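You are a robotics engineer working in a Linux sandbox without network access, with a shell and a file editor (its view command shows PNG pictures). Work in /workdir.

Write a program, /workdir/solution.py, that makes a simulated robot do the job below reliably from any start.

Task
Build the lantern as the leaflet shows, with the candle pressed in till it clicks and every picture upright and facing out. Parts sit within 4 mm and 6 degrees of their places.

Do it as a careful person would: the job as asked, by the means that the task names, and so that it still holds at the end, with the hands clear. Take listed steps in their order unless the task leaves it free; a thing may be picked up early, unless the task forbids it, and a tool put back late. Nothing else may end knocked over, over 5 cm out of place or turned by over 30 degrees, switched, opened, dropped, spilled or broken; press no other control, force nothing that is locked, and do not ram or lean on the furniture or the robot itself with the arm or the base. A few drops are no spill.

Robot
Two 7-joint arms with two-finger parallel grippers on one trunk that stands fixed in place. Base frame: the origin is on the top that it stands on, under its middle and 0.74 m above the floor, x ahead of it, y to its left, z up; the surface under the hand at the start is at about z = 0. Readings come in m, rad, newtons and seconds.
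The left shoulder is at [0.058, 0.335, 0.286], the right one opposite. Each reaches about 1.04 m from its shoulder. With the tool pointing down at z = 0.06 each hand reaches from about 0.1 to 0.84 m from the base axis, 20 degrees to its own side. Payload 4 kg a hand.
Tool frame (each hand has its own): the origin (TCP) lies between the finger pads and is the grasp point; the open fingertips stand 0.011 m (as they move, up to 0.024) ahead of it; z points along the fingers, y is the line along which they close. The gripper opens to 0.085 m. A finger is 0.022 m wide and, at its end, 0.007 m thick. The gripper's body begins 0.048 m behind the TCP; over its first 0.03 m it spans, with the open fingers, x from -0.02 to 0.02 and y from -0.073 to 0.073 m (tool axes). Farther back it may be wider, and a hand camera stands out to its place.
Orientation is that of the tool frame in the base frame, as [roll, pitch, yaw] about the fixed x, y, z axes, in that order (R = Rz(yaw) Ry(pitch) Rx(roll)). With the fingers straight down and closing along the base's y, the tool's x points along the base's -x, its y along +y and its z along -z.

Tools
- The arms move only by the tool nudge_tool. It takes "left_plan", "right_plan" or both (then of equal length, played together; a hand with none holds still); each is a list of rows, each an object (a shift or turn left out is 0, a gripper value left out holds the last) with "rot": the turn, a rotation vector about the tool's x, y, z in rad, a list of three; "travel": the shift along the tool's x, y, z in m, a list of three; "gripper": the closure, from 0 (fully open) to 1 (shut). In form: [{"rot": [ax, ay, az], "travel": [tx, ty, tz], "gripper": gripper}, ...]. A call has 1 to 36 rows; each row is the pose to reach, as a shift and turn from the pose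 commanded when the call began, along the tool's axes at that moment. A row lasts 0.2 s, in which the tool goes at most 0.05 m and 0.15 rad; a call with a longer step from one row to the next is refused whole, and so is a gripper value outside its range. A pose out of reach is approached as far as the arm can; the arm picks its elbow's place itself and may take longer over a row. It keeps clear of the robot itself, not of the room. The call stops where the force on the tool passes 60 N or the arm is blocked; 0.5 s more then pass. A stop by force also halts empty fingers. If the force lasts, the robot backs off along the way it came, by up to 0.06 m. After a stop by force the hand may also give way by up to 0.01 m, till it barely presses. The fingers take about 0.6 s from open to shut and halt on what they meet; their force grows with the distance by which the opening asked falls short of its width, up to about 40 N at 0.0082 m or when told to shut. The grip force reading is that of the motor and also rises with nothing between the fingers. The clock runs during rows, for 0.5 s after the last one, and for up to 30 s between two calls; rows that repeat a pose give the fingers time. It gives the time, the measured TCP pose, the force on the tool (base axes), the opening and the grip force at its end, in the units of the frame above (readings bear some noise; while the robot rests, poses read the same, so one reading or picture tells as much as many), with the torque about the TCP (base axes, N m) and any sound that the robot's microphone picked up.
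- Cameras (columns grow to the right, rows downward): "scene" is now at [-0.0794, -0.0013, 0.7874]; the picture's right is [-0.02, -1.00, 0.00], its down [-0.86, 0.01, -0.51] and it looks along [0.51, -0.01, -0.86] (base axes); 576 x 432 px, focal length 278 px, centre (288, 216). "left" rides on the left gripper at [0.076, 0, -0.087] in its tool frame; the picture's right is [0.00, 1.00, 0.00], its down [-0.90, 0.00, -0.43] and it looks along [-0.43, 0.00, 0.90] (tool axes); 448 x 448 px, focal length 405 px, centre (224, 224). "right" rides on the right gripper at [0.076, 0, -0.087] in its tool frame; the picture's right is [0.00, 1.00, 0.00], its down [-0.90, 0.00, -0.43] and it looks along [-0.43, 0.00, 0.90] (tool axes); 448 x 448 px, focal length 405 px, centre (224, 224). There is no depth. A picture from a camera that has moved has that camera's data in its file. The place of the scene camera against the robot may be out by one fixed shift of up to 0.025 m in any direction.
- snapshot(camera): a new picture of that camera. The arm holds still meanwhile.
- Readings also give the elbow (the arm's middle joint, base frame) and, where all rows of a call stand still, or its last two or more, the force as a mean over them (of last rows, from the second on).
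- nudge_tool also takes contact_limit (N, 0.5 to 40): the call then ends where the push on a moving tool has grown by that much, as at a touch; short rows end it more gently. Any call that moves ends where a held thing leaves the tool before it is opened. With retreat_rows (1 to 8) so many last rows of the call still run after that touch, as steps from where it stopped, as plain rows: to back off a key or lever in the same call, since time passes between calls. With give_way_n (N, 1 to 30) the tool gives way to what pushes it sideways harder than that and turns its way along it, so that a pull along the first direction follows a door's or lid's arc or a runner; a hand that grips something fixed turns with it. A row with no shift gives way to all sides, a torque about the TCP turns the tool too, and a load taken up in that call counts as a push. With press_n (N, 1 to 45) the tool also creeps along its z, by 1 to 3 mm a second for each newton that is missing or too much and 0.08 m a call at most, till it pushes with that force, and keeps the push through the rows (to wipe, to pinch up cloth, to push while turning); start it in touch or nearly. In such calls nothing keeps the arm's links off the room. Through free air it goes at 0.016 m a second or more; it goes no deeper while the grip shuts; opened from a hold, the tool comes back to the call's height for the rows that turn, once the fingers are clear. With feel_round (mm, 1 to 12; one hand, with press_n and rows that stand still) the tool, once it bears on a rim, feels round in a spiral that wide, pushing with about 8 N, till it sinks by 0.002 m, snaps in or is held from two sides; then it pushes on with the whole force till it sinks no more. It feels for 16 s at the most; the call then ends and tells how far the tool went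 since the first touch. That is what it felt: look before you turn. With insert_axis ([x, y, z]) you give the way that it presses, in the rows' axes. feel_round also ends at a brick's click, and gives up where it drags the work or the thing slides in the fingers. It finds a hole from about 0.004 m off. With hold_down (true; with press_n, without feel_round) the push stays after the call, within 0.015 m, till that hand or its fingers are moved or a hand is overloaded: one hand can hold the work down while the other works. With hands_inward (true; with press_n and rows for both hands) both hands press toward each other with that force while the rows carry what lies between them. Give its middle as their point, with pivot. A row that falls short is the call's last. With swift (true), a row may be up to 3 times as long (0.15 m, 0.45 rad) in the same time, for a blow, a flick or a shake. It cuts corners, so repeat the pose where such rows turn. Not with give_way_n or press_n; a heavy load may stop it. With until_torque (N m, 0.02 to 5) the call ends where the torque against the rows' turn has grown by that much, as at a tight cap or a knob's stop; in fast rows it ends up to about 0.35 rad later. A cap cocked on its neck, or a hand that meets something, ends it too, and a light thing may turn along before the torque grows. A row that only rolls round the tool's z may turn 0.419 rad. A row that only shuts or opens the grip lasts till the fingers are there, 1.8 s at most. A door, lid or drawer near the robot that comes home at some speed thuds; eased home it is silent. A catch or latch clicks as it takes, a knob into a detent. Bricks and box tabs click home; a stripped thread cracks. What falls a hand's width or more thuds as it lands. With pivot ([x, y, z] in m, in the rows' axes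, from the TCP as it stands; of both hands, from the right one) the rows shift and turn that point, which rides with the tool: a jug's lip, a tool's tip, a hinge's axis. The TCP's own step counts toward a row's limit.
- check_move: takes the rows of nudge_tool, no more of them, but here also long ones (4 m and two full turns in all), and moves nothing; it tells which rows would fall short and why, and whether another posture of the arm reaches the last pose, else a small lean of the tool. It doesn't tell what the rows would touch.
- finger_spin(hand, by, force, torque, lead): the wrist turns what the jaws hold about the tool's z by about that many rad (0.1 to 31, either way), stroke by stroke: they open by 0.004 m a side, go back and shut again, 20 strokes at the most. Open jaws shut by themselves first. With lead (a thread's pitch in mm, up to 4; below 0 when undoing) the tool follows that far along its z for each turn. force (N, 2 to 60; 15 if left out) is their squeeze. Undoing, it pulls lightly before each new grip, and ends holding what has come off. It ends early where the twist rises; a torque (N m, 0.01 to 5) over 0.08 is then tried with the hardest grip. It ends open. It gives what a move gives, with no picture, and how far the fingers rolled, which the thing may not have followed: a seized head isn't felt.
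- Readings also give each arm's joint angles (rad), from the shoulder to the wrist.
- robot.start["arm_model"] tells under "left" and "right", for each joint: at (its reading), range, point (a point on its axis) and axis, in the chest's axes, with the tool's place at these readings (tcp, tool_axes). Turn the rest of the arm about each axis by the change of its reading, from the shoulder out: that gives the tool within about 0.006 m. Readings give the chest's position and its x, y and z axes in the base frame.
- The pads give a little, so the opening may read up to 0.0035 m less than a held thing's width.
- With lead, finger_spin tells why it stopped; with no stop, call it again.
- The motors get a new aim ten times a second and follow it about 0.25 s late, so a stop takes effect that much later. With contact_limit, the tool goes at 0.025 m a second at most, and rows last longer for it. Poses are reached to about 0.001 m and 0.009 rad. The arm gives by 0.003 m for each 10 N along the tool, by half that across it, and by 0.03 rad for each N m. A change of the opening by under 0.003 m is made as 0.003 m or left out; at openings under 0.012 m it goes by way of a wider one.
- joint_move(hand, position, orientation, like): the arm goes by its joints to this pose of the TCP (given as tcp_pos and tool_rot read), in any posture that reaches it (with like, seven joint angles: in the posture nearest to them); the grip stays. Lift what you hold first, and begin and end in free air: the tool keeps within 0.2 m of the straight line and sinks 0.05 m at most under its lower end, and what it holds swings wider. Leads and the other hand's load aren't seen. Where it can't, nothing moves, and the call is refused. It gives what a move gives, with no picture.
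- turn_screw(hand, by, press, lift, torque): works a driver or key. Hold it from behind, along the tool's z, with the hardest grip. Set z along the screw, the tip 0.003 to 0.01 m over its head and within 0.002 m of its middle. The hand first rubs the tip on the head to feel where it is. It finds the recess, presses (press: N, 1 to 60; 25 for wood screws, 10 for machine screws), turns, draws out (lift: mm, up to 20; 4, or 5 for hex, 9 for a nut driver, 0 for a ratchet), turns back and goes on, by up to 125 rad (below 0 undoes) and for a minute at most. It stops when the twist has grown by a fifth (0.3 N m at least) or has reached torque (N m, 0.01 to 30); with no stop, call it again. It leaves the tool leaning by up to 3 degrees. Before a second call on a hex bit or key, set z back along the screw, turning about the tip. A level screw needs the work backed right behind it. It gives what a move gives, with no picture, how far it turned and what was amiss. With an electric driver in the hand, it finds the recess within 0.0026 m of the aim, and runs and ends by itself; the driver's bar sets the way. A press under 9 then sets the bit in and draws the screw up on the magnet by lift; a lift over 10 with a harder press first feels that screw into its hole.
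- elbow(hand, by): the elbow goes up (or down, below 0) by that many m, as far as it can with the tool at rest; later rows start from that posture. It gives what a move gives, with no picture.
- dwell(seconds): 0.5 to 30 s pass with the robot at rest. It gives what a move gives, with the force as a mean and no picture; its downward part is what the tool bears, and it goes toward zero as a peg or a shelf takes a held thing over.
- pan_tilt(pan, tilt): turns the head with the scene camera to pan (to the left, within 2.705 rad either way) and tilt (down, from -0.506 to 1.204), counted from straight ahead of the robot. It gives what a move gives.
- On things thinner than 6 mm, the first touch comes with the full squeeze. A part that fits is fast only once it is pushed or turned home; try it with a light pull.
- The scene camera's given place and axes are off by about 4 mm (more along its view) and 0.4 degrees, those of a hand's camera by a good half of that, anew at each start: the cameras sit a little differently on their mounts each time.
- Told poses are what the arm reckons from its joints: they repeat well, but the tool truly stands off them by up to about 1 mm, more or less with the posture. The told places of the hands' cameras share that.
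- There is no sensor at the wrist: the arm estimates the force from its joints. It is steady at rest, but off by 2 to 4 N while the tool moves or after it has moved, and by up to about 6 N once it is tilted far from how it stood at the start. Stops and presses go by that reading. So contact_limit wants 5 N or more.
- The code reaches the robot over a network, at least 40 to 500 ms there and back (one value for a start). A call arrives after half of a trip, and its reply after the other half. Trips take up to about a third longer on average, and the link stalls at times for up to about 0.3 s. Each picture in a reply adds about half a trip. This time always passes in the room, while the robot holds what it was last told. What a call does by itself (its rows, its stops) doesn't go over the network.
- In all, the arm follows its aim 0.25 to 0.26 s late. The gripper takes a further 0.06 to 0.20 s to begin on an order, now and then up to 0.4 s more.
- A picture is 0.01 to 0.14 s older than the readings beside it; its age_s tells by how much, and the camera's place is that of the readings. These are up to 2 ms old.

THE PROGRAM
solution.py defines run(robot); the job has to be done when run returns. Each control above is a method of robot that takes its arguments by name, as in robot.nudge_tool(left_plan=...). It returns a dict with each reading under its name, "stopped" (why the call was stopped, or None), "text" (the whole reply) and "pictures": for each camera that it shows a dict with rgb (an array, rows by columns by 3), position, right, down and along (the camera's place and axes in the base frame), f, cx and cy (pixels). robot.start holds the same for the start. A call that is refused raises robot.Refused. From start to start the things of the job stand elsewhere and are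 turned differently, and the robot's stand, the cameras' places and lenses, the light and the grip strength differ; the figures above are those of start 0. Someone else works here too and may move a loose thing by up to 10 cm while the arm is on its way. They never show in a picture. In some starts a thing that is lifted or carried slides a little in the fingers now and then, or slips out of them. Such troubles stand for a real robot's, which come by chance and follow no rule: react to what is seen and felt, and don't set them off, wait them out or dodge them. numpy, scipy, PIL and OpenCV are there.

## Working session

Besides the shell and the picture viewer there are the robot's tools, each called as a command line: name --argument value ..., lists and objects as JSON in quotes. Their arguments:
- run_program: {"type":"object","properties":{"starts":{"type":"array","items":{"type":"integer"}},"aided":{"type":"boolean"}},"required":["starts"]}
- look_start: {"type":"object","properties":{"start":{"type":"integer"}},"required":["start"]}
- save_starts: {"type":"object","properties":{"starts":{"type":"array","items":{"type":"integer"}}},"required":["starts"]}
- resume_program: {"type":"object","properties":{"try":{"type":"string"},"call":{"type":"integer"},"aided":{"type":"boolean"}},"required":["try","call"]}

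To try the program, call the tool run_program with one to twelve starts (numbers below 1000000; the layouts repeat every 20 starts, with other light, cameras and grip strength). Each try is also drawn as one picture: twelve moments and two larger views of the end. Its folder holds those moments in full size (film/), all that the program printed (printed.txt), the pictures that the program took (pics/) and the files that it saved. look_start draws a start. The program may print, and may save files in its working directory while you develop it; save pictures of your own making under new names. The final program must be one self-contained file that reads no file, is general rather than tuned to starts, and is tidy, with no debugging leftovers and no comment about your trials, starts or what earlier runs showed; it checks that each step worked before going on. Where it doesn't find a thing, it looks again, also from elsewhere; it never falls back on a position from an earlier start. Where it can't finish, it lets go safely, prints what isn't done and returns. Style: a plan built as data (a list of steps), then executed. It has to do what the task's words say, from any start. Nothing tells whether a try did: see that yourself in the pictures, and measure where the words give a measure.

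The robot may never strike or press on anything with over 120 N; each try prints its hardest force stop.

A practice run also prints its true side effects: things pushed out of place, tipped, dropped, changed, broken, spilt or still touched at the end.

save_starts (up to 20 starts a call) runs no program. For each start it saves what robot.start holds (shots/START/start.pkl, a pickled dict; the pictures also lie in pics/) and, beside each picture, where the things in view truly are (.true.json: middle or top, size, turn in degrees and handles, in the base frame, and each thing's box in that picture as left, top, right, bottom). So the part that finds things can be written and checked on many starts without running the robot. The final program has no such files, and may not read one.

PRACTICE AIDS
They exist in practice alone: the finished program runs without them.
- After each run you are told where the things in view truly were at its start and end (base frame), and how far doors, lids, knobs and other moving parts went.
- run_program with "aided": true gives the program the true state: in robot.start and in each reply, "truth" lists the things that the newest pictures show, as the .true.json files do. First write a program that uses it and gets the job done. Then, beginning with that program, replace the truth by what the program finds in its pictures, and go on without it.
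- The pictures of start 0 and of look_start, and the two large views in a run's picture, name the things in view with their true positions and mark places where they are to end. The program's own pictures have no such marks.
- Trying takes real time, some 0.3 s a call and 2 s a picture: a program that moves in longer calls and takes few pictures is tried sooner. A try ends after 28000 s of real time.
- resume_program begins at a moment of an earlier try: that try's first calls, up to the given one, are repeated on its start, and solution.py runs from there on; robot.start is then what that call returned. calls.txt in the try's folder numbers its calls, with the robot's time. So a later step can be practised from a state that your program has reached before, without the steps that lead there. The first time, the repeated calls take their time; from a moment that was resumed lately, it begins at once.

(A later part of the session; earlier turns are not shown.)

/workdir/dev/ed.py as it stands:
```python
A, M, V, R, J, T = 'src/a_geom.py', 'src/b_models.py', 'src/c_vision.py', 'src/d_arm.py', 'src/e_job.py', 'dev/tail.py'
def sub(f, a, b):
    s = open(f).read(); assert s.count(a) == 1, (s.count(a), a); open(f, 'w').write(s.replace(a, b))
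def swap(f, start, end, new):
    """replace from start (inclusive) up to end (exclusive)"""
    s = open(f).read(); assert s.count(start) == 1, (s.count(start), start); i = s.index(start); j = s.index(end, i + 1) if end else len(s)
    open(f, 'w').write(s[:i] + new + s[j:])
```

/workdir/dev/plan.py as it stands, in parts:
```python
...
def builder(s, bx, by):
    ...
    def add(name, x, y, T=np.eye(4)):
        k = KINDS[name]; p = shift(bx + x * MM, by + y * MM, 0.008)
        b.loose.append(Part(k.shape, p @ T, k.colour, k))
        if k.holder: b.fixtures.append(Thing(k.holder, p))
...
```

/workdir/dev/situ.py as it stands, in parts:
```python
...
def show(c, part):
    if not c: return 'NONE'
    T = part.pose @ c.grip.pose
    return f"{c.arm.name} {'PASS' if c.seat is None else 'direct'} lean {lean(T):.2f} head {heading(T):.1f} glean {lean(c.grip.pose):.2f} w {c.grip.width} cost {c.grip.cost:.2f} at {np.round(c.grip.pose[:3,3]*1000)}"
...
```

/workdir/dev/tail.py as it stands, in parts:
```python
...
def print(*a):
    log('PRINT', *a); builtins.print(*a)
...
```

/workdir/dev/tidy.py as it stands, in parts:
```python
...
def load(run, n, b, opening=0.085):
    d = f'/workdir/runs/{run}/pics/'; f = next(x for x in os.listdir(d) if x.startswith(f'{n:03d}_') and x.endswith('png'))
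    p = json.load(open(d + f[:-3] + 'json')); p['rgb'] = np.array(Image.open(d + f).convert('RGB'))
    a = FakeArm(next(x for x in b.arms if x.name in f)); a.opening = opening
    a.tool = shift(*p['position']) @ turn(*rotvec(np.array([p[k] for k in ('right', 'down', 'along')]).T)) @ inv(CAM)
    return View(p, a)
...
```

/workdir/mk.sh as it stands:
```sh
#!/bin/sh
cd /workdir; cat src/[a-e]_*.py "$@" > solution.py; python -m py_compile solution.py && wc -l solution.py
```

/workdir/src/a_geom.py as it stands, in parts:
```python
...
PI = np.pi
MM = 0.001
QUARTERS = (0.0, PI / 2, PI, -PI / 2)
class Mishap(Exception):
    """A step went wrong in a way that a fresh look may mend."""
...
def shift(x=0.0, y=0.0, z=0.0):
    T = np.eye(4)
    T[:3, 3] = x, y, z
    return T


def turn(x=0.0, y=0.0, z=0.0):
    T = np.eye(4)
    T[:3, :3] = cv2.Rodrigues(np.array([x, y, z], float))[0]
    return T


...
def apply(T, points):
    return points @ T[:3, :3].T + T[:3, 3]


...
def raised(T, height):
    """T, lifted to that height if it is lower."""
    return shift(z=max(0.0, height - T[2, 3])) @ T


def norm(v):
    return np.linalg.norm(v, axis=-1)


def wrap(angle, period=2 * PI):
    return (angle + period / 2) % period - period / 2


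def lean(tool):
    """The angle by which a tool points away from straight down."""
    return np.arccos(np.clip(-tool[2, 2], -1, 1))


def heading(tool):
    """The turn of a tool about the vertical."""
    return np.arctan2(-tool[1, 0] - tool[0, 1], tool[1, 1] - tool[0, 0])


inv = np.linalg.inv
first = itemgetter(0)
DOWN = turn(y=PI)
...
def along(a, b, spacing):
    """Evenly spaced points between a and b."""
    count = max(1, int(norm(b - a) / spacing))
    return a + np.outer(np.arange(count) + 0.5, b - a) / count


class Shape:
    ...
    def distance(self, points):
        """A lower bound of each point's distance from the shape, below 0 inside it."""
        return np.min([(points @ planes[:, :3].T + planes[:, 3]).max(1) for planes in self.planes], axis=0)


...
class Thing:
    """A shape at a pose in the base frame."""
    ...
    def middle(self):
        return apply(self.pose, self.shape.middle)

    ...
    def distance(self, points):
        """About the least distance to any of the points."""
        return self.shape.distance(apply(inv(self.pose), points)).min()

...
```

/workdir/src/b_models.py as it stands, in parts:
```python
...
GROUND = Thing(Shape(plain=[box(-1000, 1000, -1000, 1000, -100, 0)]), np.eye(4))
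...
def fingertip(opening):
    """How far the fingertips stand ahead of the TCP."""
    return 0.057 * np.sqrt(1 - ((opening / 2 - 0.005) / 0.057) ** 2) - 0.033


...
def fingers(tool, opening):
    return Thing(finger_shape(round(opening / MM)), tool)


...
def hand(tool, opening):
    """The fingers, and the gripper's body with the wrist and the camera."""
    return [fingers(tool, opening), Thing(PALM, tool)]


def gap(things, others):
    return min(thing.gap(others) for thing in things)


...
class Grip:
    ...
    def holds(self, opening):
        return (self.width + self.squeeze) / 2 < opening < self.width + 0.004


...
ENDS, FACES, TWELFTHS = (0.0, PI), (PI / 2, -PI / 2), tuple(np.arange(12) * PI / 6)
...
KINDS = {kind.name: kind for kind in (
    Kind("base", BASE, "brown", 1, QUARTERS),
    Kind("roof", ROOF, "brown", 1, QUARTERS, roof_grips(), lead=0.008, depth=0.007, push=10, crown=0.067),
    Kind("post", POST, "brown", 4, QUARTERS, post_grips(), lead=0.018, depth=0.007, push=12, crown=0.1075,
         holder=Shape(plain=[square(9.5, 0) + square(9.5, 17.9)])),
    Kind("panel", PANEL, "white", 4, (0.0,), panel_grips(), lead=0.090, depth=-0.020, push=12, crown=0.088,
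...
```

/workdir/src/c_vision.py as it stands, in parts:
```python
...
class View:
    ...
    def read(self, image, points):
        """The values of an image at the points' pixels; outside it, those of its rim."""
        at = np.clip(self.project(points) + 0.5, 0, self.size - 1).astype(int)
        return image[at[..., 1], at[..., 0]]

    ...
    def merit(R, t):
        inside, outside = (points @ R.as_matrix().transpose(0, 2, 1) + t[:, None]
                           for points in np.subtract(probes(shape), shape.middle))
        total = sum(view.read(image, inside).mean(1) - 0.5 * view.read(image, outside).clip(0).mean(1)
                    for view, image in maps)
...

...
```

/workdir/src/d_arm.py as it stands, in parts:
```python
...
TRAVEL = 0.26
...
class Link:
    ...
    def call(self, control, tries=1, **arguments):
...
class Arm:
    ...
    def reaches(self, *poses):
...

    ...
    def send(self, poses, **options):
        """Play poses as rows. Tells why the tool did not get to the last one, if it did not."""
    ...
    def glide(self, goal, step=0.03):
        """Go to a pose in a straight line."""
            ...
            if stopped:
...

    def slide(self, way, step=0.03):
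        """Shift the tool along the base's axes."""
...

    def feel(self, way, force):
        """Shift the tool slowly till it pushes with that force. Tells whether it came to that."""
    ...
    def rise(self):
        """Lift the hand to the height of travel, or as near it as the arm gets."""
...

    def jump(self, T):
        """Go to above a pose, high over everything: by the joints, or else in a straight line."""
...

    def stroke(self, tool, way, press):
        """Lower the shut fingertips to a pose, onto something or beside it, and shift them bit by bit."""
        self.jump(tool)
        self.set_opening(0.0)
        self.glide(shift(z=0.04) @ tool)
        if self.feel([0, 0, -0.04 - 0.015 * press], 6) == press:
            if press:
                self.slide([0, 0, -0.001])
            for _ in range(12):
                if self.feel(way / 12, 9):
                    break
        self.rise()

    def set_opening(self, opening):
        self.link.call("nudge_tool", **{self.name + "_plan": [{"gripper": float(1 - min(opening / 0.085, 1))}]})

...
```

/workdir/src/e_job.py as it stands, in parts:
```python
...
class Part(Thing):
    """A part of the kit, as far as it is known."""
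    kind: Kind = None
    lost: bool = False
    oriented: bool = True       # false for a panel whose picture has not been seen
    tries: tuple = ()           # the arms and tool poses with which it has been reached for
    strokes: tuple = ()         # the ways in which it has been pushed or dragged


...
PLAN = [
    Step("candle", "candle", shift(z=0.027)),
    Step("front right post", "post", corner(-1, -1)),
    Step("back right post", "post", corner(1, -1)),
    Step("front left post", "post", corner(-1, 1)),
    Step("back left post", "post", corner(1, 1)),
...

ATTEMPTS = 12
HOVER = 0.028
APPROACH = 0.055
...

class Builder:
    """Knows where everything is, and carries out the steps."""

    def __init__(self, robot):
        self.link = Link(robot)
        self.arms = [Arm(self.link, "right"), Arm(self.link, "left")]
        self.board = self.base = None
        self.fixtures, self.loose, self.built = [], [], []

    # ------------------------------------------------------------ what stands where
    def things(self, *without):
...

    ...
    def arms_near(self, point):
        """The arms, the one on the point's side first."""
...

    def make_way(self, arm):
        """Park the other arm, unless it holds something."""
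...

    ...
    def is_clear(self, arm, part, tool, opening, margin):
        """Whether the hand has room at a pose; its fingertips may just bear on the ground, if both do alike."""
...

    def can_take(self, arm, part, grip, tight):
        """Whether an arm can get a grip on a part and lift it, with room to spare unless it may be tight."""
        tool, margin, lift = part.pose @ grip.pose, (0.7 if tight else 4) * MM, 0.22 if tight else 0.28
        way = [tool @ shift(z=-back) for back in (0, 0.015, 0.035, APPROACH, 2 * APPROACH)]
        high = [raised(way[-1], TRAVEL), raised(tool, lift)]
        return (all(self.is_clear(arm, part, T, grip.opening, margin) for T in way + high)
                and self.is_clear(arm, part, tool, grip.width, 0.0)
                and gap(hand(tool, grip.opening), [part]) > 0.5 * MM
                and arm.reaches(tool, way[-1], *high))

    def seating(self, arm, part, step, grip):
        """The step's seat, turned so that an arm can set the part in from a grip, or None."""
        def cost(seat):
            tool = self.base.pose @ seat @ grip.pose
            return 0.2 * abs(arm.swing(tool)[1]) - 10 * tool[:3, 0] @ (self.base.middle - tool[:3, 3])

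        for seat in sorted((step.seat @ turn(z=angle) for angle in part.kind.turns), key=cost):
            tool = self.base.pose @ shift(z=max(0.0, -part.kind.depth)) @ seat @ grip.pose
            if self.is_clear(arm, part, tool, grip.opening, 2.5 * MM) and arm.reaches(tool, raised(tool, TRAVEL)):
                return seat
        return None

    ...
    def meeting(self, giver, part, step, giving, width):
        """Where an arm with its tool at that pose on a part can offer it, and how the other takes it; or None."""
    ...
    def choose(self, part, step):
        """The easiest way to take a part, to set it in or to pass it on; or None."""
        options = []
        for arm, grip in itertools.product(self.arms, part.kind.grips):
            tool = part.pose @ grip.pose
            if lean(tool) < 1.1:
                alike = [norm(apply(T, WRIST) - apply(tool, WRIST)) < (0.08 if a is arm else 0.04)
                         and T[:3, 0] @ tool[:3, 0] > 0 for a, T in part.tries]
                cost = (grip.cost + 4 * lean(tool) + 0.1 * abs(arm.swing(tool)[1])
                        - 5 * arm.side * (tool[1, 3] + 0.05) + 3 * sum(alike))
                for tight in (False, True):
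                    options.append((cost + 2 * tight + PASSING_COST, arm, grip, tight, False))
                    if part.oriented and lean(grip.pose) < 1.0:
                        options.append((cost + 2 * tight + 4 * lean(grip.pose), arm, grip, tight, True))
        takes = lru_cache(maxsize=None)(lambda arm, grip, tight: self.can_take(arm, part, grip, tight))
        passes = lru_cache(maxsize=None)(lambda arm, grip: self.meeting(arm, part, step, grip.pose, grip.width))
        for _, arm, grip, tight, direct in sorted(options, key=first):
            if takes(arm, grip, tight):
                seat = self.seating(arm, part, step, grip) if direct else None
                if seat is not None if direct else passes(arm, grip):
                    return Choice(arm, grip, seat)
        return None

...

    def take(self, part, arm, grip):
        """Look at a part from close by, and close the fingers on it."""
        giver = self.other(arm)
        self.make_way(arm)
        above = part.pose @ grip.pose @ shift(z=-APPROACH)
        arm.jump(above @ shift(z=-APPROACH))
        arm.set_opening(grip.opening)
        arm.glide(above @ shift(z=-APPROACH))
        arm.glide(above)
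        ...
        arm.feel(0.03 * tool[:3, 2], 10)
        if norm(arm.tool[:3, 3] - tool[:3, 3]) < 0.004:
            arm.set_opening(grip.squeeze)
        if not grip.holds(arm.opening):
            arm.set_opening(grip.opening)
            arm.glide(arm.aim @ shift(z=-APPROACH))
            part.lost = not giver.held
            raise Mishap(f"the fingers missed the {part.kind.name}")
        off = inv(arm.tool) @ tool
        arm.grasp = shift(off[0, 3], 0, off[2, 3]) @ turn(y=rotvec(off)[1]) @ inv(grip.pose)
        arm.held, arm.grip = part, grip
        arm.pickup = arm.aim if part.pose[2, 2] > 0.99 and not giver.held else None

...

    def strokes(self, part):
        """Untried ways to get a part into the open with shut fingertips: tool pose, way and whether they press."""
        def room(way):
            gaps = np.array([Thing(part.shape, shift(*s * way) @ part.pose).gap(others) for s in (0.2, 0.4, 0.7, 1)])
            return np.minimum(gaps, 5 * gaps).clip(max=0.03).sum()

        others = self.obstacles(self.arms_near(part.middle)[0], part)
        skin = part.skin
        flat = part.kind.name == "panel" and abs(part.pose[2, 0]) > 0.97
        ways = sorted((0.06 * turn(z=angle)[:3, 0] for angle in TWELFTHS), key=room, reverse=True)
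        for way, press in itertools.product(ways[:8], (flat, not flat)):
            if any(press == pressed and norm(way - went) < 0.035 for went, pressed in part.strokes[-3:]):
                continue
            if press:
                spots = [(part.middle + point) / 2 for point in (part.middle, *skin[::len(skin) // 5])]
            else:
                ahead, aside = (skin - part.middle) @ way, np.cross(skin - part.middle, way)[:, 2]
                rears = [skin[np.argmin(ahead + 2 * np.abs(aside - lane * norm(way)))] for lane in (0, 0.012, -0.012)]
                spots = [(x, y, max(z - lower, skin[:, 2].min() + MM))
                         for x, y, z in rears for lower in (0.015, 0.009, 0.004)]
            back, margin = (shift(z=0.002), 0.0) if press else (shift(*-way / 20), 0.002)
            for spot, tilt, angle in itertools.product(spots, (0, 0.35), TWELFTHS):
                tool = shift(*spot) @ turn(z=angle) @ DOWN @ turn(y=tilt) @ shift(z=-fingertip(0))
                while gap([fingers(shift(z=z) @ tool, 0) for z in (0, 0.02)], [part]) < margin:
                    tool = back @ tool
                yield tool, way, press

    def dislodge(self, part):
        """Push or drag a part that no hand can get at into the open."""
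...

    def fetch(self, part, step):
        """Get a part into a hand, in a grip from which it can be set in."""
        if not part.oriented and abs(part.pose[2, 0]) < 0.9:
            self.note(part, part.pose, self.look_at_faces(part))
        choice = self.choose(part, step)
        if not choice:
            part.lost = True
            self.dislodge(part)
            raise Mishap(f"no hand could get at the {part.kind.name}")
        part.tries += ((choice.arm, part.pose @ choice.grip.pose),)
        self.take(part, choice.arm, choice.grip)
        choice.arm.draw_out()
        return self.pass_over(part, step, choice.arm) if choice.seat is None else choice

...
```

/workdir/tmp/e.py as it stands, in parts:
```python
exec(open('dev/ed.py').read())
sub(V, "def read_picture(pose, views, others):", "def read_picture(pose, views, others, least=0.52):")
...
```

```bash
cd /workdir && grep -l DISLODGED runs/*/log.txt | while read f; do echo == $f; grep "DISLODGED\|found " $f | cut -c1-170 | grep -B1 -A1 DISLODGED | grep -v "^--" | head -30; done
```

```text
== runs/019_start27/log.txt
 537.3 found panel 067 0.75 [ 367.6 -145.9   41.3] r[-1.533 -1.093  1.695] up [-0.98 -0.18 -0.01] x [-0.15  0.86 -0.49] False | true-est [ 0.7 -0.2 -0. ] tilt 90 yaw 100.
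 616.6 DISLODGED [array([ 324.1, -194. ,  260.8]), array([380. , 260.1, 300. ])]
 661.7 found panel 077 0.73 [ 280.8 -161.    41.3] r[-1.602  0.768 -1.456] up [0.99 0.17 0.  ] x [ 0.15 -0.86  0.49] False | true-est [ 0.8 -0.4 -0.5] tilt 90 yaw 100.0 6
 741.5 DISLODGED [array([ 323.9, -194. ,  260.9]), array([380. , 260.1, 300. ])]
 786.9 found panel 087 0.79 [ 282.1 -169.    36.8] r[-1.722  0.543 -1.539] up [0.97 0.25 0.  ] x [ 0.19 -0.74  0.65] False | true-est [ 1.3  0.  -0. ] tilt 90 yaw 105.0 6
 863.2 DISLODGED [array([ 324.4, -197.8,  260.3]), array([380. , 260.1, 300. ])]
 908.3 found panel 097 0.79 [ 281.8 -168.9   36.5] r[0.485 1.55  0.846] up [0.97 0.24 0.01] x [-0.17  0.73 -0.66] False | true-est [1.5 0.5 0. ] tilt 90 yaw 104.0 62
 983.7 DISLODGED [array([ 324.1, -198.1,  260. ]), array([380. , 260.1, 300. ])]
1028.7 found panel 107 0.78 [ 281.3 -170.5   35.6] r[0.445 1.562 0.838] up [0.97 0.26 0.01] x [-0.18  0.7  -0.69] False | true-est [1.2 0.2 0. ] tilt 90 yaw 105.0 67
1104.3 DISLODGED [array([ 323.6, -199.7,  260.1]), array([380. , 260.1, 300. ])]
== runs/024_start27/log.txt
 539.6 found panel 006 0.74 [ 281.1 -161.9   40.9] r[0.701 1.494 0.964] up [0.98 0.18 0.01] x [-0.15  0.86 -0.49] False | true-est [ 0.7 -0.1 -0.2] tilt 90 yaw 100.0 69
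 621.8 DISLODGED [array([ 299.9, -580.3,  300.1]), array([ 330.1, -140.2,  266.2])]
 671.4 found panel 014 0.74 [ 280.4 -163.4   40.6] r[0.666 1.505 0.928] up [0.98 0.18 0.  ] x [-0.15  0.84 -0.53] False | true-est [0.3 0.5 0.2] tilt 90 yaw 100.0 68
 749.0 DISLODGED [array([ 323.6, -215.8,  259.7]), array([379.8, 259.7, 299.8])]
 795.5 found panel 022 0.72 [ 366.4 -146.1   41.3] r[ 0.923 -1.33  -0.654] up [-0.98 -0.19 -0.01] x [ 0.15 -0.84  0.52] False | true-est [0.8 0.3 0.1] tilt 90 yaw 101.0 6
 887.9 DISLODGED [array([ 323.2, -154.4,  260.6]), array([379.9, 259.4, 299.8])]
 939.5 found panel 030 0.82 [ 370.7 -170.1   27. ] r[ 0.38  -1.58  -0.216] up [-0.99 -0.1  -0.05] x [-0.01 -0.37  0.93] False | true-est [2.  0.4 0.2] tilt 88 yaw 97.0 63
== runs/026_start31/log.txt
 907.4 found panel 006 0.8 [335.  269.8  22.6] r[ 1.741 -0.398  1.483] up [ 0.68 -0.73  0.  ] x [0.26 0.25 0.93] True | true-est [ 0.  -0.6  0.2] tilt 90 yaw -137.0 61
 962.0 DISLODGED [array([ 299.8, -579.6,  300.1]), array([316.4, 200.6, 260.6])]
1009.3 found panel 012 0.8 [338.3 271.9  22.5] r[ 1.713 -0.462  1.442] up [ 0.63 -0.78  0.  ] x [0.27 0.23 0.94] True | true-est [ 0.9 -0.7  0.4] tilt 90 yaw -141.0 58
1064.0 DISLODGED [array([ 299.8, -579.7,  300.1]), array([360.5, 252.3, 260.5])]
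1113.6 found panel 018 0.8 [352.2 284.8  19. ] r[ 1.667 -0.607  1.453] up [ 0.57 -0.82  0.01] x [0.22 0.16 0.96] True | true-est [ 0.8 -0.5  0.8] tilt 90 yaw -146.0 60
1168.0 DISLODGED [array([ 299.8, -579.6,  300.1]), array([326.6, 246.8, 260. ])]
1219.4 found panel 024 0.8 [304.7 257.8  15.5] r[ 1.309 -0.966  1.863] up [ 0.47 -0.85  0.23] x [-0.29  0.1   0.95] True | true-est [ 0.6 -0.3  0.5] tilt 77 yaw -149.0 59
== runs/027_start40/log.txt
 771.3 found panel 088 0.81 [ 248.7 -253.4   19.4] r[ 1.08  -1.391  1.435] up [ 0.03 -1.    0.01] x [-0.27  0.    0.96] False | true-est [-0.8  0.4  0.1] tilt 90 yaw 2.0 
 828.8 DISLODGED [array([ 300. , -580.3,  300.1]), array([ 241.1, -296.3,  259.9])]
 869.1 found panel 094 0.86 [ 223.8 -341.8    9.3] r[-1.213 -1.212 -1.206] up [-0.  1. -0.] x [0. 0. 1.] False | true-est [-0.8 -0.2  0.9] tilt 90 yaw 0.0 67
 935.3 DISLODGED [array([ 299.8, -579.5,  300. ]), array([ 172.5, -267.4,  259.9])]
 976.9 found panel 100 0.87 [ 220.9 -252.5    9.1] r[ 1.199  1.206 -1.198] up [ 0.01 -1.    0.01] x [ 0.01 -0.01 -1.  ] False | true-est [-0.4  0.5  0.6] tilt 90 yaw 1.0 
== runs/034_start120/log.txt
 275.2 found candle 030 0.84 [ 500.2 -127.4   18.2] r[-1.887 -0.563 -1.896] up [0.84 0.55 0.01] x [-0. -0.  1.] True | true-est [1.1 0.1 0.7] tilt 90 yaw 123.0 60
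 333.9 DISLODGED [array([ 448.4, -116.3,  259.9]), array([379.9, 259.5, 299.9])]
 378.4 found candle 036 0.89 [ 497.2 -123.1   17.7] r[-1.874 -0.582 -1.881] up [0.82 0.57 0.  ] x [-0. -0.  1.] True | true-est [0.4 0.3 0.2] tilt 90 yaw 125.0 57
 435.6 DISLODGED [array([473.4, -61.8, 261.4]), array([379.9, 259.5, 299.9])]
 486.3 found candle 042 0.89 [ 498.  -122.7   18. ] r[-1.882 -0.57  -1.89 ] up [0.83 0.56 0.  ] x [-0. -0.  1.] True | true-est [ 1.4  0.3 -0.1] tilt 90 yaw 124.0 58
 542.8 DISLODGED [array([ 474.5, -164.8,  261.7]), array([379.9, 259.5, 299.9])]
 592.3 found candle 048 0.91 [ 497.5 -116.4   18.2] r[-1.87  -0.583 -1.882] up [0.82 0.57 0.01] x [-0.01 -0.    1.  ] True | true-est [ 1.1 -0.4  0.6] tilt 90 yaw 125.0 5
 592.3 DISLODGED [array([ 482.6, -149.1,  184.2]), array([379.9, 259.5, 299.9])]
 677.0 found candle 054 0.89 [ 497.3 -116.3   18.7] r[-1.871 -0.582 -1.882] up [0.82 0.57 0.01] x [-0. -0.  1.] True | true-est [ 1.3 -0.4  0.1] tilt 90 yaw 125.0 55
 677.0 DISLODGED [array([ 482.4, -148.7,  184.9]), array([379.9, 259.5, 299.9])]
 761.5 found candle 060 0.85 [ 497.4 -116.1   18.5] r[-1.874 -0.581 -1.882] up [0.82 0.57 0.  ] x [-0. -0.  1.] True | true-est [ 1.2 -0.6  0.4] tilt 90 yaw 125.0 58
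 761.5 DISLODGED [array([ 481.9, -148.8,  185. ]), array([379.9, 259.5, 299.9])]
 844.9 found candle 066 0.87 [ 497.4 -116.3   18.3] r[-1.874 -0.582 -1.881] up [0.82 0.57 0.  ] x [-0. -0.  1.] True | true-est [ 1.2 -0.4  0.6] tilt 90 yaw 125.0 55
 844.9 DISLODGED [array([ 482.5, -149.1,  185.6]), array([379.9, 259.5, 299.9])]
```

```bash
cd /workdir && cat > tmp/r201b.py <<'EOF'
exec(open('/workdir/dev/situ.py').read().split("if __name__ == '__main__':\n  for run")[0])
S = pickle.load(open('/workdir/tmp/r201.pkl', 'rb'))
b = builder(1, .345, .01); b.base.pose = S['base']
b.loose = [p for p in b.loose if p.kind.name == 'roof']
b.built = [Thing(KINDS[s.kind].shape, b.base.pose @ s.seat, KINDS[s.kind].colour) for s in PLAN[:8]]
K = KINDS['panel']; part = Part(K.shape, S['poses'][0], K.colour, K, oriented=False); b.loose.append(part)
for a in b.arms:
    a.stroke = lambda tool, way, press, a=a: print('   stroke', a.name, 'tip', apply(tool, np.array([0, 0, fingertip(0)])) * 1000, 'lean', round(lean(tool), 2), 'head', round(heading(tool), 2), 'way', way * 1000, press)
    a.park = lambda: None
for P in S['poses']:
    part.pose = P; t = time.time()
    c = b.choose(part, PLAN[8]); print(part.middle * 1000, show(c, part), round(time.time() - t))
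    if not c: b.dislodge(part)
EOF
python tmp/r201b.py
```

```text
[ 239.848 -157.361   19.104] NONE 29
   stroke left tip [ 239.848 -157.361   25.104] lean 0.0 head -0.0 way [-60.   0.   0.] True
[ 237.619 -157.93    18.254] NONE 34
   stroke left tip [ 287.855 -129.863   23.508] lean 0.0 head -0.0 way [-51.962 -30.      0.   ] False
[ 219.883 -162.573    9.413] NONE 3
   stroke left tip [ 272.177 -208.624    8.597] lean 0.0 head -0.0 way [-51.962  30.      0.   ] False
[ 214.666 -161.306    9.582] NONE 3
   stroke left tip [ 214.666 -161.306   11.582] lean 0.0 head -0.0 way [-30.     51.962   0.   ] True
[ 213.159 -157.6      9.795] NONE 3
   stroke left tip [ 213.159 -157.6     11.795] lean 0.0 head -0.0 way [-60.   0.   0.] True
[ 211.641 -157.504    9.674] right PASS lean 0.25 head -1.6 glean 1.32 w 0.075 cost 3.94 at [13.  0. 15.] 3
[ 209.812 -159.487    9.749] left PASS lean 0.00 head 1.5 glean 1.57 w 0.075 cost 3.17 at [11. -0. 32.] 3
```

```bash
cd /workdir && cat > tmp/x1.py <<'EOF'

import pickle
def run(robot):
    np.set_printoptions(precision=4, suppress=True)
    st = pickle.load(open('/workdir/shots/1/start.pkl', 'rb'))
    robot.start.update({k: st[k] for k in ('arm_model',)})
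    b = Builder(robot); arm = b.arms[1]
    def where(tag):
        r = b.link.call('snapshot', camera='left')
        c = [o for o in r['truth'] if 'panel' in o['name'] and o['centre'][2] < 0.04]
        print(tag, [(o['centre'], o['yaw'], o['tilt']) for o in c], arm.tool[:3, 3], b.link.readings['left_wrist_force'])
        return np.array(c[0]['centre']) if c else None
    arm.slide([0, 0, 0.08]); arm.set_opening(0)
    p = where('start')
    for tilt, force, way in ((0, 0, (0, 0.02, 0)), (0, 4, (0, -0.02, 0)), (0, 10, (0, 0.02, 0)), (0, 20, (0, -0.02, 0)), (0.4, 10, (0, 0.02, 0)), (-0.4, 10, (0, -0.02, 0))):
        tool = shift(p[0] + 0.01, p[1], 0.011) @ turn(z=PI / 2) @ DOWN @ turn(y=tilt) @ shift(z=-fingertip(0))
        try:
            arm.glide(shift(z=0.03) @ tool)
            arm.feel([0, 0, -0.04], 6)
            print('  touch', arm.tool[:3, 3], b.link.readings['left_wrist_force'])
            rows = [shift(*np.array(way) * i / 10) @ arm.aim for i in range(1, 11)]
            s = arm.send(rows, **({'press_n': force} if force else {}))
            print('  end', s, arm.tool[:3, 3], b.link.readings['left_wrist_force'])
            arm.aim = arm.tool
            arm.slide([0, 0, 0.07])
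        except Mishap as m:
            print(m)
        q = where(f'tilt {tilt} force {force}')
        p = p if q is None else q
EOF
./mk.sh tmp/x1.py
```

```text
1656 solution.py
```

resume_program --try "036_start201" --call 507 --aided true

```text
start 201: the program ran to its end; ended at 1460 s after 33 calls; force stops 0; side effects: none; picture: runs/038_start201/film.png
truly, at the start (base frame, m): grooved post middle [0.275, 0.275, 0.062], turned -90.0 degrees; grooved post middle [0.275, 0.35, 0.062], turned -90.0 degrees; grooved post middle [0.395, 0.275, 0.062], turned -90.0 degrees; grooved post middle [0.395, 0.35, 0.062], turned -90.0 degrees; picture panel middle [0.266, -0.15, 0.052], turned -90.0 degrees; picture panel middle [0.266, -0.275, 0.052], turned -90.0 degrees; picture panel middle [0.396, -0.15, 0.052], turned -90.0 degrees; picture panel middle [0.396, -0.275, 0.052], turned -90.0 degrees; lantern roof middle [0.415, 0.17, 0.042], turned -90.0 degrees; electric candle middle [0.26, 0.15, 0.035], turned -90.0 degrees; lantern leaflet middle [0.633, -0.027, 0.133], turned -90.0 degrees; lantern base middle [0.335, 0.01, 0.025], turned -90.0 degrees; lantern kit board middle [0.345, 0.01, 0.013], turned -90.0 degrees
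truly, at the end (base frame, m): grooved post middle [0.292, -0.031, 0.07], turned -90.0 degrees; grooved post middle [0.292, 0.053, 0.07], turned -90.0 degrees; picture panel middle [0.334, 0.052, 0.078], turned -180.0 degrees; picture panel middle [0.211, -0.161, 0.01], turned -5.0 degrees; picture panel middle [0.334, -0.031, 0.078], turned 0.0 degrees; lantern roof middle [0.415, 0.17, 0.042], turned -90.0 degrees; electric candle middle [0.334, 0.011, 0.061], turned -135.0 degrees; lantern base middle [0.334, 0.011, 0.025], turned -90.0 degrees; lantern kit board middle [0.345, 0.01, 0.013], turned -90.0 degrees; lantern leaflet middle [0.633, -0.027, 0.133], turned -90.0 degrees
start [([0.21, -0.159, 0.01], -5.0, 90)] [ 0.2105 -0.1707  0.106 ] [-0.4, -0.1, 1.3]
  touch [ 0.2197 -0.1589  0.0348] [-0.3, 1.6, 2.1]
  end None [ 0.22   -0.1392  0.0351] [-0.6, -0.2, 1.1]
tilt 0 force 0 [([0.21, -0.159, 0.01], -5.0, 90)] [ 0.2204 -0.1384  0.1049] [-0.6, 0.5, 0.6]
  touch [ 0.22   -0.1586  0.0348] [-0.9, 0.7, 1.7]
  end None [ 0.2205 -0.1789  0.0346] [-0.8, 1.2, 4.5]
tilt 0 force 4 [([0.21, -0.159, 0.01], -5.0, 90)] [ 0.2198 -0.1788  0.104 ] [0.0, -1.3, 1.0]
  touch [ 0.2194 -0.1584  0.0347] [-1.4, 0.8, 2.5]
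  end None [ 0.22   -0.1434  0.0347] [-0.6, -3.2, 8.7]
tilt 0 force 10 [([0.211, -0.158, 0.01], -5.0, 90)] [ 0.2191 -0.139   0.0996] [0.3, 0.3, 0.6]
  touch [ 0.2207 -0.1534  0.0348] [-1.8, 1.0, 2.8]
  end None [ 0.222  -0.1718  0.0343] [0.7, 9.3, 19.5]
tilt 0 force 20 [([0.211, -0.16, 0.01], -5.0, 90)] [ 0.2203 -0.173   0.095 ] [-1.2, 0.1, 0.5]
  touch [ 0.2199 -0.1521  0.037 ] [-0.8, -0.3, 3.4]
  end None [ 0.2203 -0.1433  0.0365] [-1.0, -5.8, 14.7]
tilt 0.4 force 10 [([0.211, -0.159, 0.01], -5.0, 90)] [ 0.2203 -0.1369  0.0983] [-0.7, 0.1, 1.8]
  touch [ 0.2203 -0.1612  0.0371] [1.2, -0.5, 2.5]
  end None [ 0.2215 -0.1767  0.0366] [-0.4, 6.7, 14.3]
tilt -0.4 force 10 [([0.211, -0.161, 0.01], -5.0, 90)] [ 0.2197 -0.1778  0.1003] [-0.7, 0.4, -0.3]
```

```bash
cd /workdir && cp -r src tmp/src_036 && python - <<'EOF'
exec(open('dev/ed.py').read())
swap(J, "    def strokes(self, part):", "    def fetch(self, part, step):", '''    def is_handy(self, part):
        """Whether a hand that points about straight down could take a part, with room to spare."""
        return any(self.can_take(arm, part, grip, False)
                   for grip in part.kind.grips if lean(part.pose @ grip.pose) < 0.3 for arm in self.arms)

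    def ways_out(self, part):
        """Untried shifts that get a part into the open; first the free ones after which it can be taken."""
        def moved(way):
            return replace(part, pose=shift(*way) @ part.pose)

        def gaps(way):
            return np.array([moved(point).gap(others) for point in (*along(0 * way, way, 0.005), way)])

        def room(way):
            off_board = self.board.distance(moved(way).middle[None] * [1, 1, 0])
            return min(gaps(way)[-1], 0.03) + 5 * min(gaps(way).min(), 0) - off_board - 0.1 * norm(way)

        others = self.obstacles(self.arms_near(part.middle)[0], part)
        failed = [way / norm(way) for place, way in part.pushes if norm(place - part.middle) < 0.008]
        courses = [turn(z=np.arctan2(part.pose[1, 2], part.pose[0, 2]) + angle)[:3, 0] for angle in TWELFTHS]
        ways = sorted((length * course for course in courses for length in (0.02, 0.04, 0.065)
                       if all(course @ old < 0.9 for old in failed)), key=room, reverse=True)
        touching = min(part.gap(others), 0) - 0.5 * MM
        yield from (way for way in ways if gaps(way).min() > touching and self.is_handy(moved(way)))
        yield from ways

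    def dislodge(self, part):
        """Push a part that the hands cannot get at into the open."""
        for way in self.ways_out(part):
            for tool, arm in itertools.product(pushing_poses(part, way), self.arms_near(part.middle)):
                low = [shift(*point) @ tool for point in (0 * way, way, *along(0 * way, way, 0.005))]
                high = [shift(z=0.04) @ T for T in low[:2]] + [raised(T, TRAVEL) for T in low[:2]]
                if all(self.is_clear(arm, part, T, 0, 2 * MM) for T in low + high) and arm.reaches(*low[:2], *high):
                    part.pushes += ((part.middle, way),)
                    self.make_way(arm)
                    return arm.push(tool, way)

''')
sub(J, '''    strokes: tuple = ()         # the ways in which it has been pushed or dragged
''', '''    misses: int = 0             # how often the fingers have missed it since it was last pushed or taken
    pushes: tuple = ()          # the places from which it has been pushed, and the ways
''')
sub(J, '''class Builder:
    """Knows where''', '''def pushing_poses(part, way):
    """Poses of a tool with its shut fingertips just behind a part, to push it that way; the squarest first."""
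    skin, course = part.skin, way / norm(way)
    ahead, aside = (skin - part.middle) @ course, np.cross(skin - part.middle, course)[:, 2]
    for lane in (0, 0.012, -0.012, 0.026, -0.026):
        x, y, top = skin[np.argmin(ahead + 2 * np.abs(aside - lane))]
        heights = sorted({max(top - lower, skin[:, 2].min() + 0.7 * MM) for lower in (0.015, 0.009, 0.004)})
        for z, tilt, angle in itertools.product(heights, (0, 0.35), (*FACES, *ENDS, *np.add(QUARTERS, PI / 4))):
            tool = (shift(x, y, z) @ turn(z=np.arctan2(way[1], way[0]) + angle) @ DOWN @ turn(y=tilt)
                    @ shift(z=-fingertip(0)))
            while gap([fingers(shift(z=up) @ tool, 0) for up in (0, 0.02)], [part]) < 2 * MM:
                tool = shift(*-0.002 * course) @ tool
            yield tool


class Builder:
    """Knows where''')
swap(J, '''        tool = part.pose @ grip.pose
        arm.glide(tool @ shift(z=-0.03))''', "        off = inv(arm.tool) @ tool", '''        tool = part.pose @ grip.pose
        if self.reach_in(arm, part, tool, grip.opening):
            arm.set_opening(grip.squeeze)
        if not grip.holds(arm.opening):
            arm.set_opening(grip.opening)
            arm.glide(arm.aim @ shift(z=-APPROACH))
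            part.lost, part.misses = not giver.held, part.misses + 1
            raise Mishap(f"the fingers missed the {part.kind.name}")
''')
sub(J, '''        arm.held, arm.grip = part, grip
''', '''        arm.held, arm.grip, part.misses = part, grip, 0
''')
sub(J, '''    def take(self, part, arm, grip):''', '''    def reach_in(self, arm, part, tool, opening):
        """Bring the open fingers round a part, a little aside if there is more room. Tells whether they got there."""
        obstacles = self.obstacles(arm, part)
        poses = [tool @ shift(y=aside) for aside in (0, 2.5 * MM, -2.5 * MM)]
        for pose in sorted(poses, key=lambda T: -min(fingers(T, opening).gap(obstacles), 2.5 * MM)):
            arm.glide(pose @ shift(z=-0.03))
            arm.feel(0.03 * pose[:3, 2], 10)
            if norm((arm.tool - pose)[:3, 3]) < 0.004:
                return True
        return False

    def take(self, part, arm, grip):''')
sub(J, '''        choice = self.choose(part, step)
        if not choice:
            part.lost = True
''', '''        choice = self.choose(part, step) if part.misses < 2 else None
        if not choice:
            part.lost, part.misses = True, 0
''')
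sub(J, "ATTEMPTS = 12", "ATTEMPTS = 16")
swap(R, "    def stroke(self, tool, way, press):", "    def set_opening(self, opening):", '''    def push(self, tool, way):
        """Lower the shut fingertips to a pose, and shift them bit by bit till they are held up."""
        self.jump(tool)
        self.set_opening(0.0)
        self.glide(shift(z=0.04) @ tool)
        self.feel([0, 0, -0.04], 6)
        if self.tool[2, 3] < tool[2, 3] + 0.002:
            count = round(norm(way) / 0.005)
            for _ in range(count):
                if self.feel(way / count, 9):
                    break
            self.slide(-0.003 * way / norm(way))
        self.rise()

''')
EOF
cat > tmp/r201b.py <<'EOF'
exec(open('/workdir/dev/situ.py').read().split("if __name__ == '__main__':\n  for run")[0])
S = pickle.load(open('/workdir/tmp/r201.pkl', 'rb'))
b = builder(1, .345, .01); b.base.pose = S['base']
b.loose = [p for p in b.loose if p.kind.name == 'roof']
b.built = [Thing(KINDS[s.kind].shape, b.base.pose @ s.seat, KINDS[s.kind].colour) for s in PLAN[:8]]
K = KINDS['panel']; part = Part(K.shape, S['poses'][0], K.colour, K, oriented=False); b.loose.append(part)
for a in b.arms:
    a.push = lambda tool, way, a=a: print('   push', a.name, 'tip', apply(tool, np.array([0, 0, fingertip(0)])) * 1000, 'lean', round(lean(tool), 2), 'head', round(heading(tool), 2), 'way', way * 1000)
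    a.park = lambda: None
for P in S['poses']:
    part.pose = P; t = time.time(); part.lost = False; part.pushes = ()
    c = b.choose(part, PLAN[8]); print(part.middle * 1000, show(c, part), round(time.time() - t))
    part.lost = True; t = time.time(); b.dislodge(part); print('   ', round(time.time() - t))
EOF
python tmp/r201b.py
```

```text
[ 239.848 -157.361   19.104] NONE 29
   push right tip [ 286.388 -151.766   22.084] lean 0.0 head -1.46 way [-39.738  -4.567   0.   ]
    9
[ 237.619 -157.93    18.254] NONE 30
   push left tip [ 286.494 -123.323   23.35 ] lean 0.0 head 2.19 way [-53.084 -37.511   0.   ]
    44
[ 219.883 -162.573    9.413] NONE 3
   push right tip [ 240.187 -103.42     8.297] lean 0.0 head -0.55 way [-20.752 -34.196   0.   ]
    8
[ 214.666 -161.306    9.582] NONE 3
   push left tip [ 259.789 -209.229    8.544] lean 0.0 head -2.19 way [-16.249  11.66    0.   ]
    10
[ 213.159 -157.6      9.795] NONE 3
   push left tip [ 262.621 -206.783    8.746] lean 0.0 head 2.54 way [-16.501  11.301   0.   ]
    10
[ 211.641 -157.504    9.674] right PASS lean 0.25 head -1.6 glean 1.32 w 0.075 cost 3.94 at [13.  0. 15.] 3
   push left tip [ 261.228 -206.56     8.677] lean 0.0 head 2.54 way [-16.53   11.259   0.   ]
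    5
[ 209.812 -159.487    9.749] left PASS lean 0.00 head 1.5 glean 1.57 w 0.075 cost 3.17 at [11. -0. 32.] 3
   push left tip [ 255.56  -206.811    8.771] lean 0.0 head -2.18 way [-16.401  11.445   0.   ]
    5
```

```bash
cd /workdir && cat > tmp/r201c.py <<'EOF'
exec(open('/workdir/tmp/r201b.py').read().split("for P in S")[0])
for P in S['poses'][:2]:
  part.pose = P; print(P[:3, :3])
  for arm in b.arms:
    for g in K.grips:
        T = P @ g.pose
        if lean(T) < 1.1:
            for tight in (False, True):
                if b.can_take(arm, part, g, tight):
                    t = time.time(); m = b.meeting(arm, part, PLAN[8], g.pose, g.width)
                    print(arm.name, tight, 'lean', round(lean(T), 2), 'head', round(heading(T), 2), g.width, g.pose[:3, 3] * 1000, 'z', g.pose[:3, 2], bool(m), round(time.time() - t, 1)); break
  print(sum(lean(P @ g.pose) < 1.1 for g in K.grips), len(K.grips))
EOF
python tmp/r201c.py
```

```text
[[-0.228  0.967 -0.114]
 [ 0.008  0.119  0.993]
 [ 0.974  0.225 -0.035]]
72 1572
[[-0.222  0.971 -0.091]
 [ 0.009  0.096  0.995]
 [ 0.975  0.22  -0.03 ]]
72 1572
```

```bash
cd /workdir && cat > tmp/r201d.py <<'EOF'
exec(open('/workdir/tmp/r201b.py').read().split("for P in S")[0])
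import cProfile, pstats
part.pose = S['poses'][0]
cProfile.run("b.choose(part, PLAN[8])", '/tmp/p.prof'); pstats.Stats('/tmp/p.prof').sort_stats('cumtime').print_stats(12)
P = part.pose
for g in K.grips:
    T = P @ g.pose
    if lean(T) < 0.3 and abs(g.pose[2, 3] - 0.044) < 0.001:
        f = fingers(T, g.opening); print(round(lean(T), 2), round(heading(T), 2), g.pose[:3, 3] * 1000, 'ground', round(f.gap([b.board, GROUND]) * 1000, 1), 'obst', round(f.gap(b.obstacles(b.arms[0], part)) * 1000, 1), 'part', round(f.gap([part]) * 1000, 1))
EOF
python tmp/r201d.py | cut -c1-170
```

```text
Mon Dec 28 03:35:58 2026    /tmp/p.prof

         3392445 function calls in 35.958 seconds

   Ordered by: cumulative time
   List reduced from 128 to 12 due to restriction <12>

   ncalls  tottime  percall  cumtime  percall filename:lineno(function)
        1    0.000    0.000   35.958   35.958 {built-in method builtins.exec}
        1    0.000    0.000   35.957   35.957 <string>:1(<module>)
        1    0.021    0.021   35.957   35.957 /workdir/src/e_job.py:414(choose)
      288    0.002    0.000   35.856    0.124 /workdir/src/e_job.py:428(<lambda>)
      288    0.018    0.000   35.854    0.124 /workdir/src/e_job.py:367(can_take)
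     1720    0.034    0.000   35.788    0.021 /workdir/src/e_job.py:361(is_clear)
     4704    0.644    0.000   35.587    0.008 /workdir/src/a_geom.py:185(gap)
      288    0.003    0.000   35.462    0.123 {built-in method builtins.all}
     1836    0.011    0.000   35.459    0.019 /workdir/src/e_job.py:372(<genexpr>)
    49666    0.371    0.000   28.682    0.001 /workdir/src/a_geom.py:181(distance)
    49666    9.459    0.000   22.718    0.000 /workdir/src/a_geom.py:161(distance)
   338989   12.321    0.000   12.321    0.000 {method 'reduce' of 'numpy.ufunc' objects}


0.23 -1.45 [ 6.  0. 44.] ground -3.2 obst 10.1 part 4.5
0.23 1.69 [ 6. -0. 44.] ground -3.2 obst 10.1 part 4.5
0.23 -1.45 [10.7  0.  44. ] ground 0.8 obst 9.6 part 4.5
0.23 1.69 [10.7 -0.  44. ] ground 0.8 obst 9.6 part 4.5
```

```bash
cd /workdir && nproc && python - <<'EOF'
exec(open('dev/ed.py').read())
swap(J, "        def room(way):\n            off_board", "        touching = min(", '''        def merit(way):
            room, off_board = gaps(way), self.board.distance(moved(way).middle[None] * [1, 1, 0])
            askew = abs(wrap(np.arctan2(way[1], way[0]) - axis, PI / 2))
            return min(room[-1], 0.03) + 5 * min(room.min(), 0) - off_board - 0.1 * norm(way) - 0.06 * askew

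        others = self.obstacles(self.arms_near(part.middle)[0], part)
        axis = np.arctan2(part.pose[1, 2], part.pose[0, 2])
        failed = [way / norm(way) for place, way in part.pushes if norm(place - part.middle) < 0.008]
        courses = [turn(z=axis + angle)[:3, 0] for angle in TWELFTHS]
        ways = sorted((length * course for course in courses for length in (0.02, 0.04, 0.065)
                       if all(course @ old < 0.9 for old in failed)), key=merit, reverse=True)
''')
EOF
python tmp/r201b.py
cat > tmp/cov.py <<'EOF'
import os; os.environ['OMP_NUM_THREADS'] = os.environ['OPENBLAS_NUM_THREADS'] = '1'
exec(open('/workdir/dev/situ.py').read().split("if __name__ == '__main__':\n  for run")[0])
def case(seed):
    rng = np.random.default_rng(seed)
    s, bx, by = [(0, .345, -.04), (1, .345, .01), (3, .345, -.14), (6, .345, -.09), (5, .295, -.04)][seed % 5]
    b = builder(s, bx, by); k = 5 + rng.integers(4); t = time.time()
    for step in PLAN[:k + 1]:
        part = min((p for p in b.loose if p.kind.name == step.kind), key=lambda p: norm(p.middle - b.base.middle))
        home = part.middle
        if step is not PLAN[k]:
            b.loose.remove(part); b.built.append(Thing(part.shape, b.base.pose @ step.seat, part.colour))
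    while True:
        c = home + rng.random() * (b.base.middle - home) * rng.integers(2) + rng.normal(0, 0.05, 3)
        z = 0.0095 if b.board.distance(np.array([[c[0], c[1], 0.004]])) < 0 else 0.0015
        part.pose = shift(c[0], c[1], z) @ turn(z=rng.choice([rng.uniform(0, 2 * PI), rng.choice(QUARTERS) + rng.normal(0, 0.15)])) @ turn(y=PI / 2) @ shift(z=-0.044)
        if part.gap(b.things(part)) > 0 and part.gap([b.board]) > -0.0005: break
    part.oriented = False; out = [f'{seed} L{s} k{k} {np.round(part.middle * 1000)}']
    def push(tool, way, a):
        tip = apply(tool, np.array([0, 0, fingertip(0)]))
        lane = np.cross(tip - part.middle, way / norm(way))[2]
        ask = abs(wrap(np.arctan2(way[1], way[0]) - np.arctan2(part.pose[1, 2], part.pose[0, 2]), PI / 2))
        out.append(f'push {a.name[0]} {np.round(way[:2] * 1000)} lane {lane * 1000:.0f} askew {ask:.1f}')
        for i in range(13):
            P = part.pose; part.pose = shift(*way / 13) @ P
            if part.gap(b.things(part)) < -0.001: part.pose = P; break
    for a in b.arms: a.push = lambda tool, way, a=a: push(tool, way, a); a.park = lambda: None
    for i in range(5):
        part.lost = False; ch = b.choose(part, PLAN[k])
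        if ch: out.append('OK' + ('' if b.can_take(ch.arm, part, ch.grip, False) else ' tight') + f' lean {lean(part.pose @ ch.grip.pose):.2f}'); break
        part.lost = True; n = len(out); b.dislodge(part)
        if len(out) == n: out.append('DEAD'); break
    else: out.append('FAIL')
    return ' | '.join(out) + f'  {time.time() - t:.0f}s'
if __name__ == '__main__':
    from multiprocessing import Pool
    with Pool(int(sys.argv[3])) as p:
        for r in p.imap_unordered(case, range(int(sys.argv[1]), int(sys.argv[2]))): print(r, flush=True)
EOF
```

```text
2
[ 239.848 -157.361   19.104] NONE 31
   push right tip [ 286.388 -151.766   22.084] lean 0.0 head -1.46 way [-39.738  -4.567   0.   ]
    8
[ 237.619 -157.93    18.254] NONE 29
   push left tip [ 286.494 -123.323   23.35 ] lean 0.0 head 2.19 way [-53.084 -37.511   0.   ]
    135
[ 219.883 -162.573    9.413] NONE 3
   push right tip [ 221.057 -108.581    8.297] lean 0.0 head -0.02 way [ -0.437 -19.995  -0.   ]
    9
[ 214.666 -161.306    9.582] NONE 3
   push left tip [ 219.986 -107.567    8.544] lean 0.0 head -0.1 way [ -3.946 -39.805   0.   ]
    8
[ 213.159 -157.6      9.795] NONE 3
   push right tip [ 217.302 -103.755    8.746] lean 0.0 head -0.08 way [ -1.536 -19.941  -0.   ]
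    6
[ 211.641 -157.504    9.674] right PASS lean 0.25 head -1.6 glean 1.32 w 0.075 cost 3.94 at [13.  0. 15.] 3
   push right tip [ 215.647 -103.65     8.677] lean 0.0 head -0.07 way [ -1.486 -19.945   0.   ]
    6
[ 209.812 -159.487    9.749] left PASS lean 0.00 head 1.5 glean 1.57 w 0.075 cost 3.17 at [11. -0. 32.] 3
   push right tip [ 214.427 -105.683    8.771] lean 0.0 head -0.09 way [ -1.711 -19.927   0.   ]
    5
```

```bash
cd /workdir && python - <<'EOF'
exec(open('dev/ed.py').read())
swap(J, "        return (all(self.is_clear(arm, part, T, grip.opening, margin) for T in way + high)", "    def seating(", '''        return (self.is_clear(arm, part, tool, grip.width, 0.0)
                and arm.reaches(tool, way[-1], *high)
                and gap(hand(tool, grip.opening), [part]) > 0.5 * MM
                and all(self.is_clear(arm, part, T, grip.opening, margin) for T in way + high))

''')
EOF
timeout 570 python tmp/cov.py 0 60 2
```

```text
1 L1 k6 [ 205. -184.   10.] | OK lean 0.25  1s
0 L0 k8 [ 309. -236.   10.] | OK lean 0.25  2s
2 L3 k8 [ 320. -389.   10.] | OK lean 0.00  1s
4 L5 k7 [ 398. -146.   10.] | OK lean 0.00  1s
3 L6 k8 [ 342. -342.   10.] | OK lean 0.00  2s
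5 L0 k7 [ 438. -407.   10.] | OK lean 0.00  1s
7 L3 k8 [ 199. -301.   10.] | OK lean 0.00  2s
8 L6 k7 [ 328. -393.   10.] | OK lean 0.00  1s
9 L5 k6 [ 153. -121.   10.] | OK lean 0.00  1s
6 L1 k6 [ 311. -158.   10.] | push r [ 4. 40.] lane -0 askew 0.0 | OK lean 0.00  11s
11 L1 k5 [ 458. -176.   10.] | OK lean 0.00  1s
10 L0 k8 [ 198. -417.   10.] | OK lean 0.50  8s
12 L3 k7 [ 329. -304.   10.] | OK lean 0.00  2s
13 L6 k8 [ 329. -428.   10.] | OK lean 0.00  1s
14 L5 k5 [ 418. -166.   10.] | OK lean 0.00  1s
15 L0 k8 [ 345. -276.   10.] | OK lean 0.00  1s
16 L1 k7 [ 325. -310.   10.] | OK tight lean 0.25  2s
17 L3 k7 [ 464. -424.   10.] | OK lean 0.25  2s
19 L5 k7 [ 424. -256.   10.] | push r [-23.  33.] lane -26 askew 0.5 | OK lean 0.00  33s
20 L0 k8 [ 316. -315.   10.] | OK tight lean 0.00  3s
21 L1 k6 [219.  31.  10.] | OK lean 0.00  1s
22 L3 k8 [ 201. -456.   10.] | OK lean 0.25  2s
23 L6 k5 [ 204. -315.   10.] | push l [-16. -12.] lane 26 askew 0.5 | OK lean 0.00  21s
24 L5 k6 [ 158. -209.   10.] | OK lean 0.00  1s
25 L0 k7 [ 318. -359.   10.] | OK lean 0.50  1s
26 L1 k8 [ 324. -197.   10.] | OK lean 0.00  1s
27 L3 k5 [ 446. -414.   10.] | push r [ 1. 20.] lane 0 askew 0.0 | OK lean 0.00  5s
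28 L6 k7 [ 484. -458.   10.] | OK lean 0.25  1s
29 L5 k8 [ 297. -236.   10.] | OK tight lean 0.00  7s
30 L0 k5 [ 449. -107.   10.] | OK lean 0.25  2s
31 L1 k7 [ 315. -156.   10.] | push r [ 4. 40.] lane -0 askew 0.0 | OK lean 0.00  21s
32 L3 k8 [ 314. -452.   10.] | OK tight lean 0.00  2s
33 L6 k8 [ 328. -259.   10.] | OK lean 0.00  1s
34 L5 k5 [ 431. -254.   10.] | push r [-24. -60.] lane 10 askew 0.0 | push r [-3. 20.] lane -0 askew 0.5 | OK lean 0.25  75s
35 L0 k5 [ 454. -163.   10.] | OK lean 0.00  1s
36 L1 k6 [ 201. -134.   10.] | OK lean 0.00  1s
18 L6 k8 [ 210. -340.   10.] | push l [-20.  -3.] lane 25 askew 0.0 | push l [-3. 20.] lane -26 askew 0.0 | OK lean 0.00  189s
38 L6 k5 [ 348. -281.   10.] | OK lean 0.00  1s
39 L5 k8 [ 266. -359.   10.] | OK lean 0.25  1s
40 L0 k7 [ 321. -355.   10.] | OK lean 0.50  1s
41 L1 k7 [ 340. -119.   10.] | OK lean 0.00  1s
42 L3 k5 [ 433. -241.   10.] | OK lean 0.25  2s
43 L6 k7 [ 328. -283.   10.] | OK lean 0.00  1s
44 L5 k7 [ 409. -328.   10.] | OK tight lean 0.00  2s
37 L3 k5 [ 330. -311.   10.] | push r [ 8. 65.] lane 0 askew 0.0 | OK lean 0.25  19s
46 L1 k7 [ 482. -275.   10.] | OK lean 0.25  1s
47 L3 k5 [ 488. -256.   10.] | OK lean 0.00  2s
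48 L6 k5 [ 440. -195.   10.] | OK lean 0.00  1s
45 L0 k8 [ 316. -340.   10.] | push r [ -1. -20.] lane -0 askew 0.0 | OK lean 0.00  26s
50 L0 k8 [ 308. -387.   10.] | OK lean 0.00  1s
49 L5 k5 [423. -90.  10.] | push l [-13.  15.] lane -26 askew 0.5 | OK lean 0.25  42s
52 L3 k8 [ 328. -386.   10.] | OK lean 0.00  1s
51 L1 k6 [ 316. -168.   10.] | push r [ -0. -20.] lane -0 askew 0.0 | OK lean 0.00  28s
54 L5 k6 [ 273. -262.   10.] | OK lean 0.00  2s
55 L0 k8 [ 210. -254.   10.] | OK lean 0.00  2s
56 L1 k6 [ 213. -115.   10.] | OK lean 0.00  1s
57 L3 k5 [ 460. -409.   10.] | OK lean 0.00  1s
58 L6 k7 [ 439. -320.   10.] | OK lean 0.00  1s
59 L5 k8 [ 274. -268.   10.] | OK lean 0.00  1s
```

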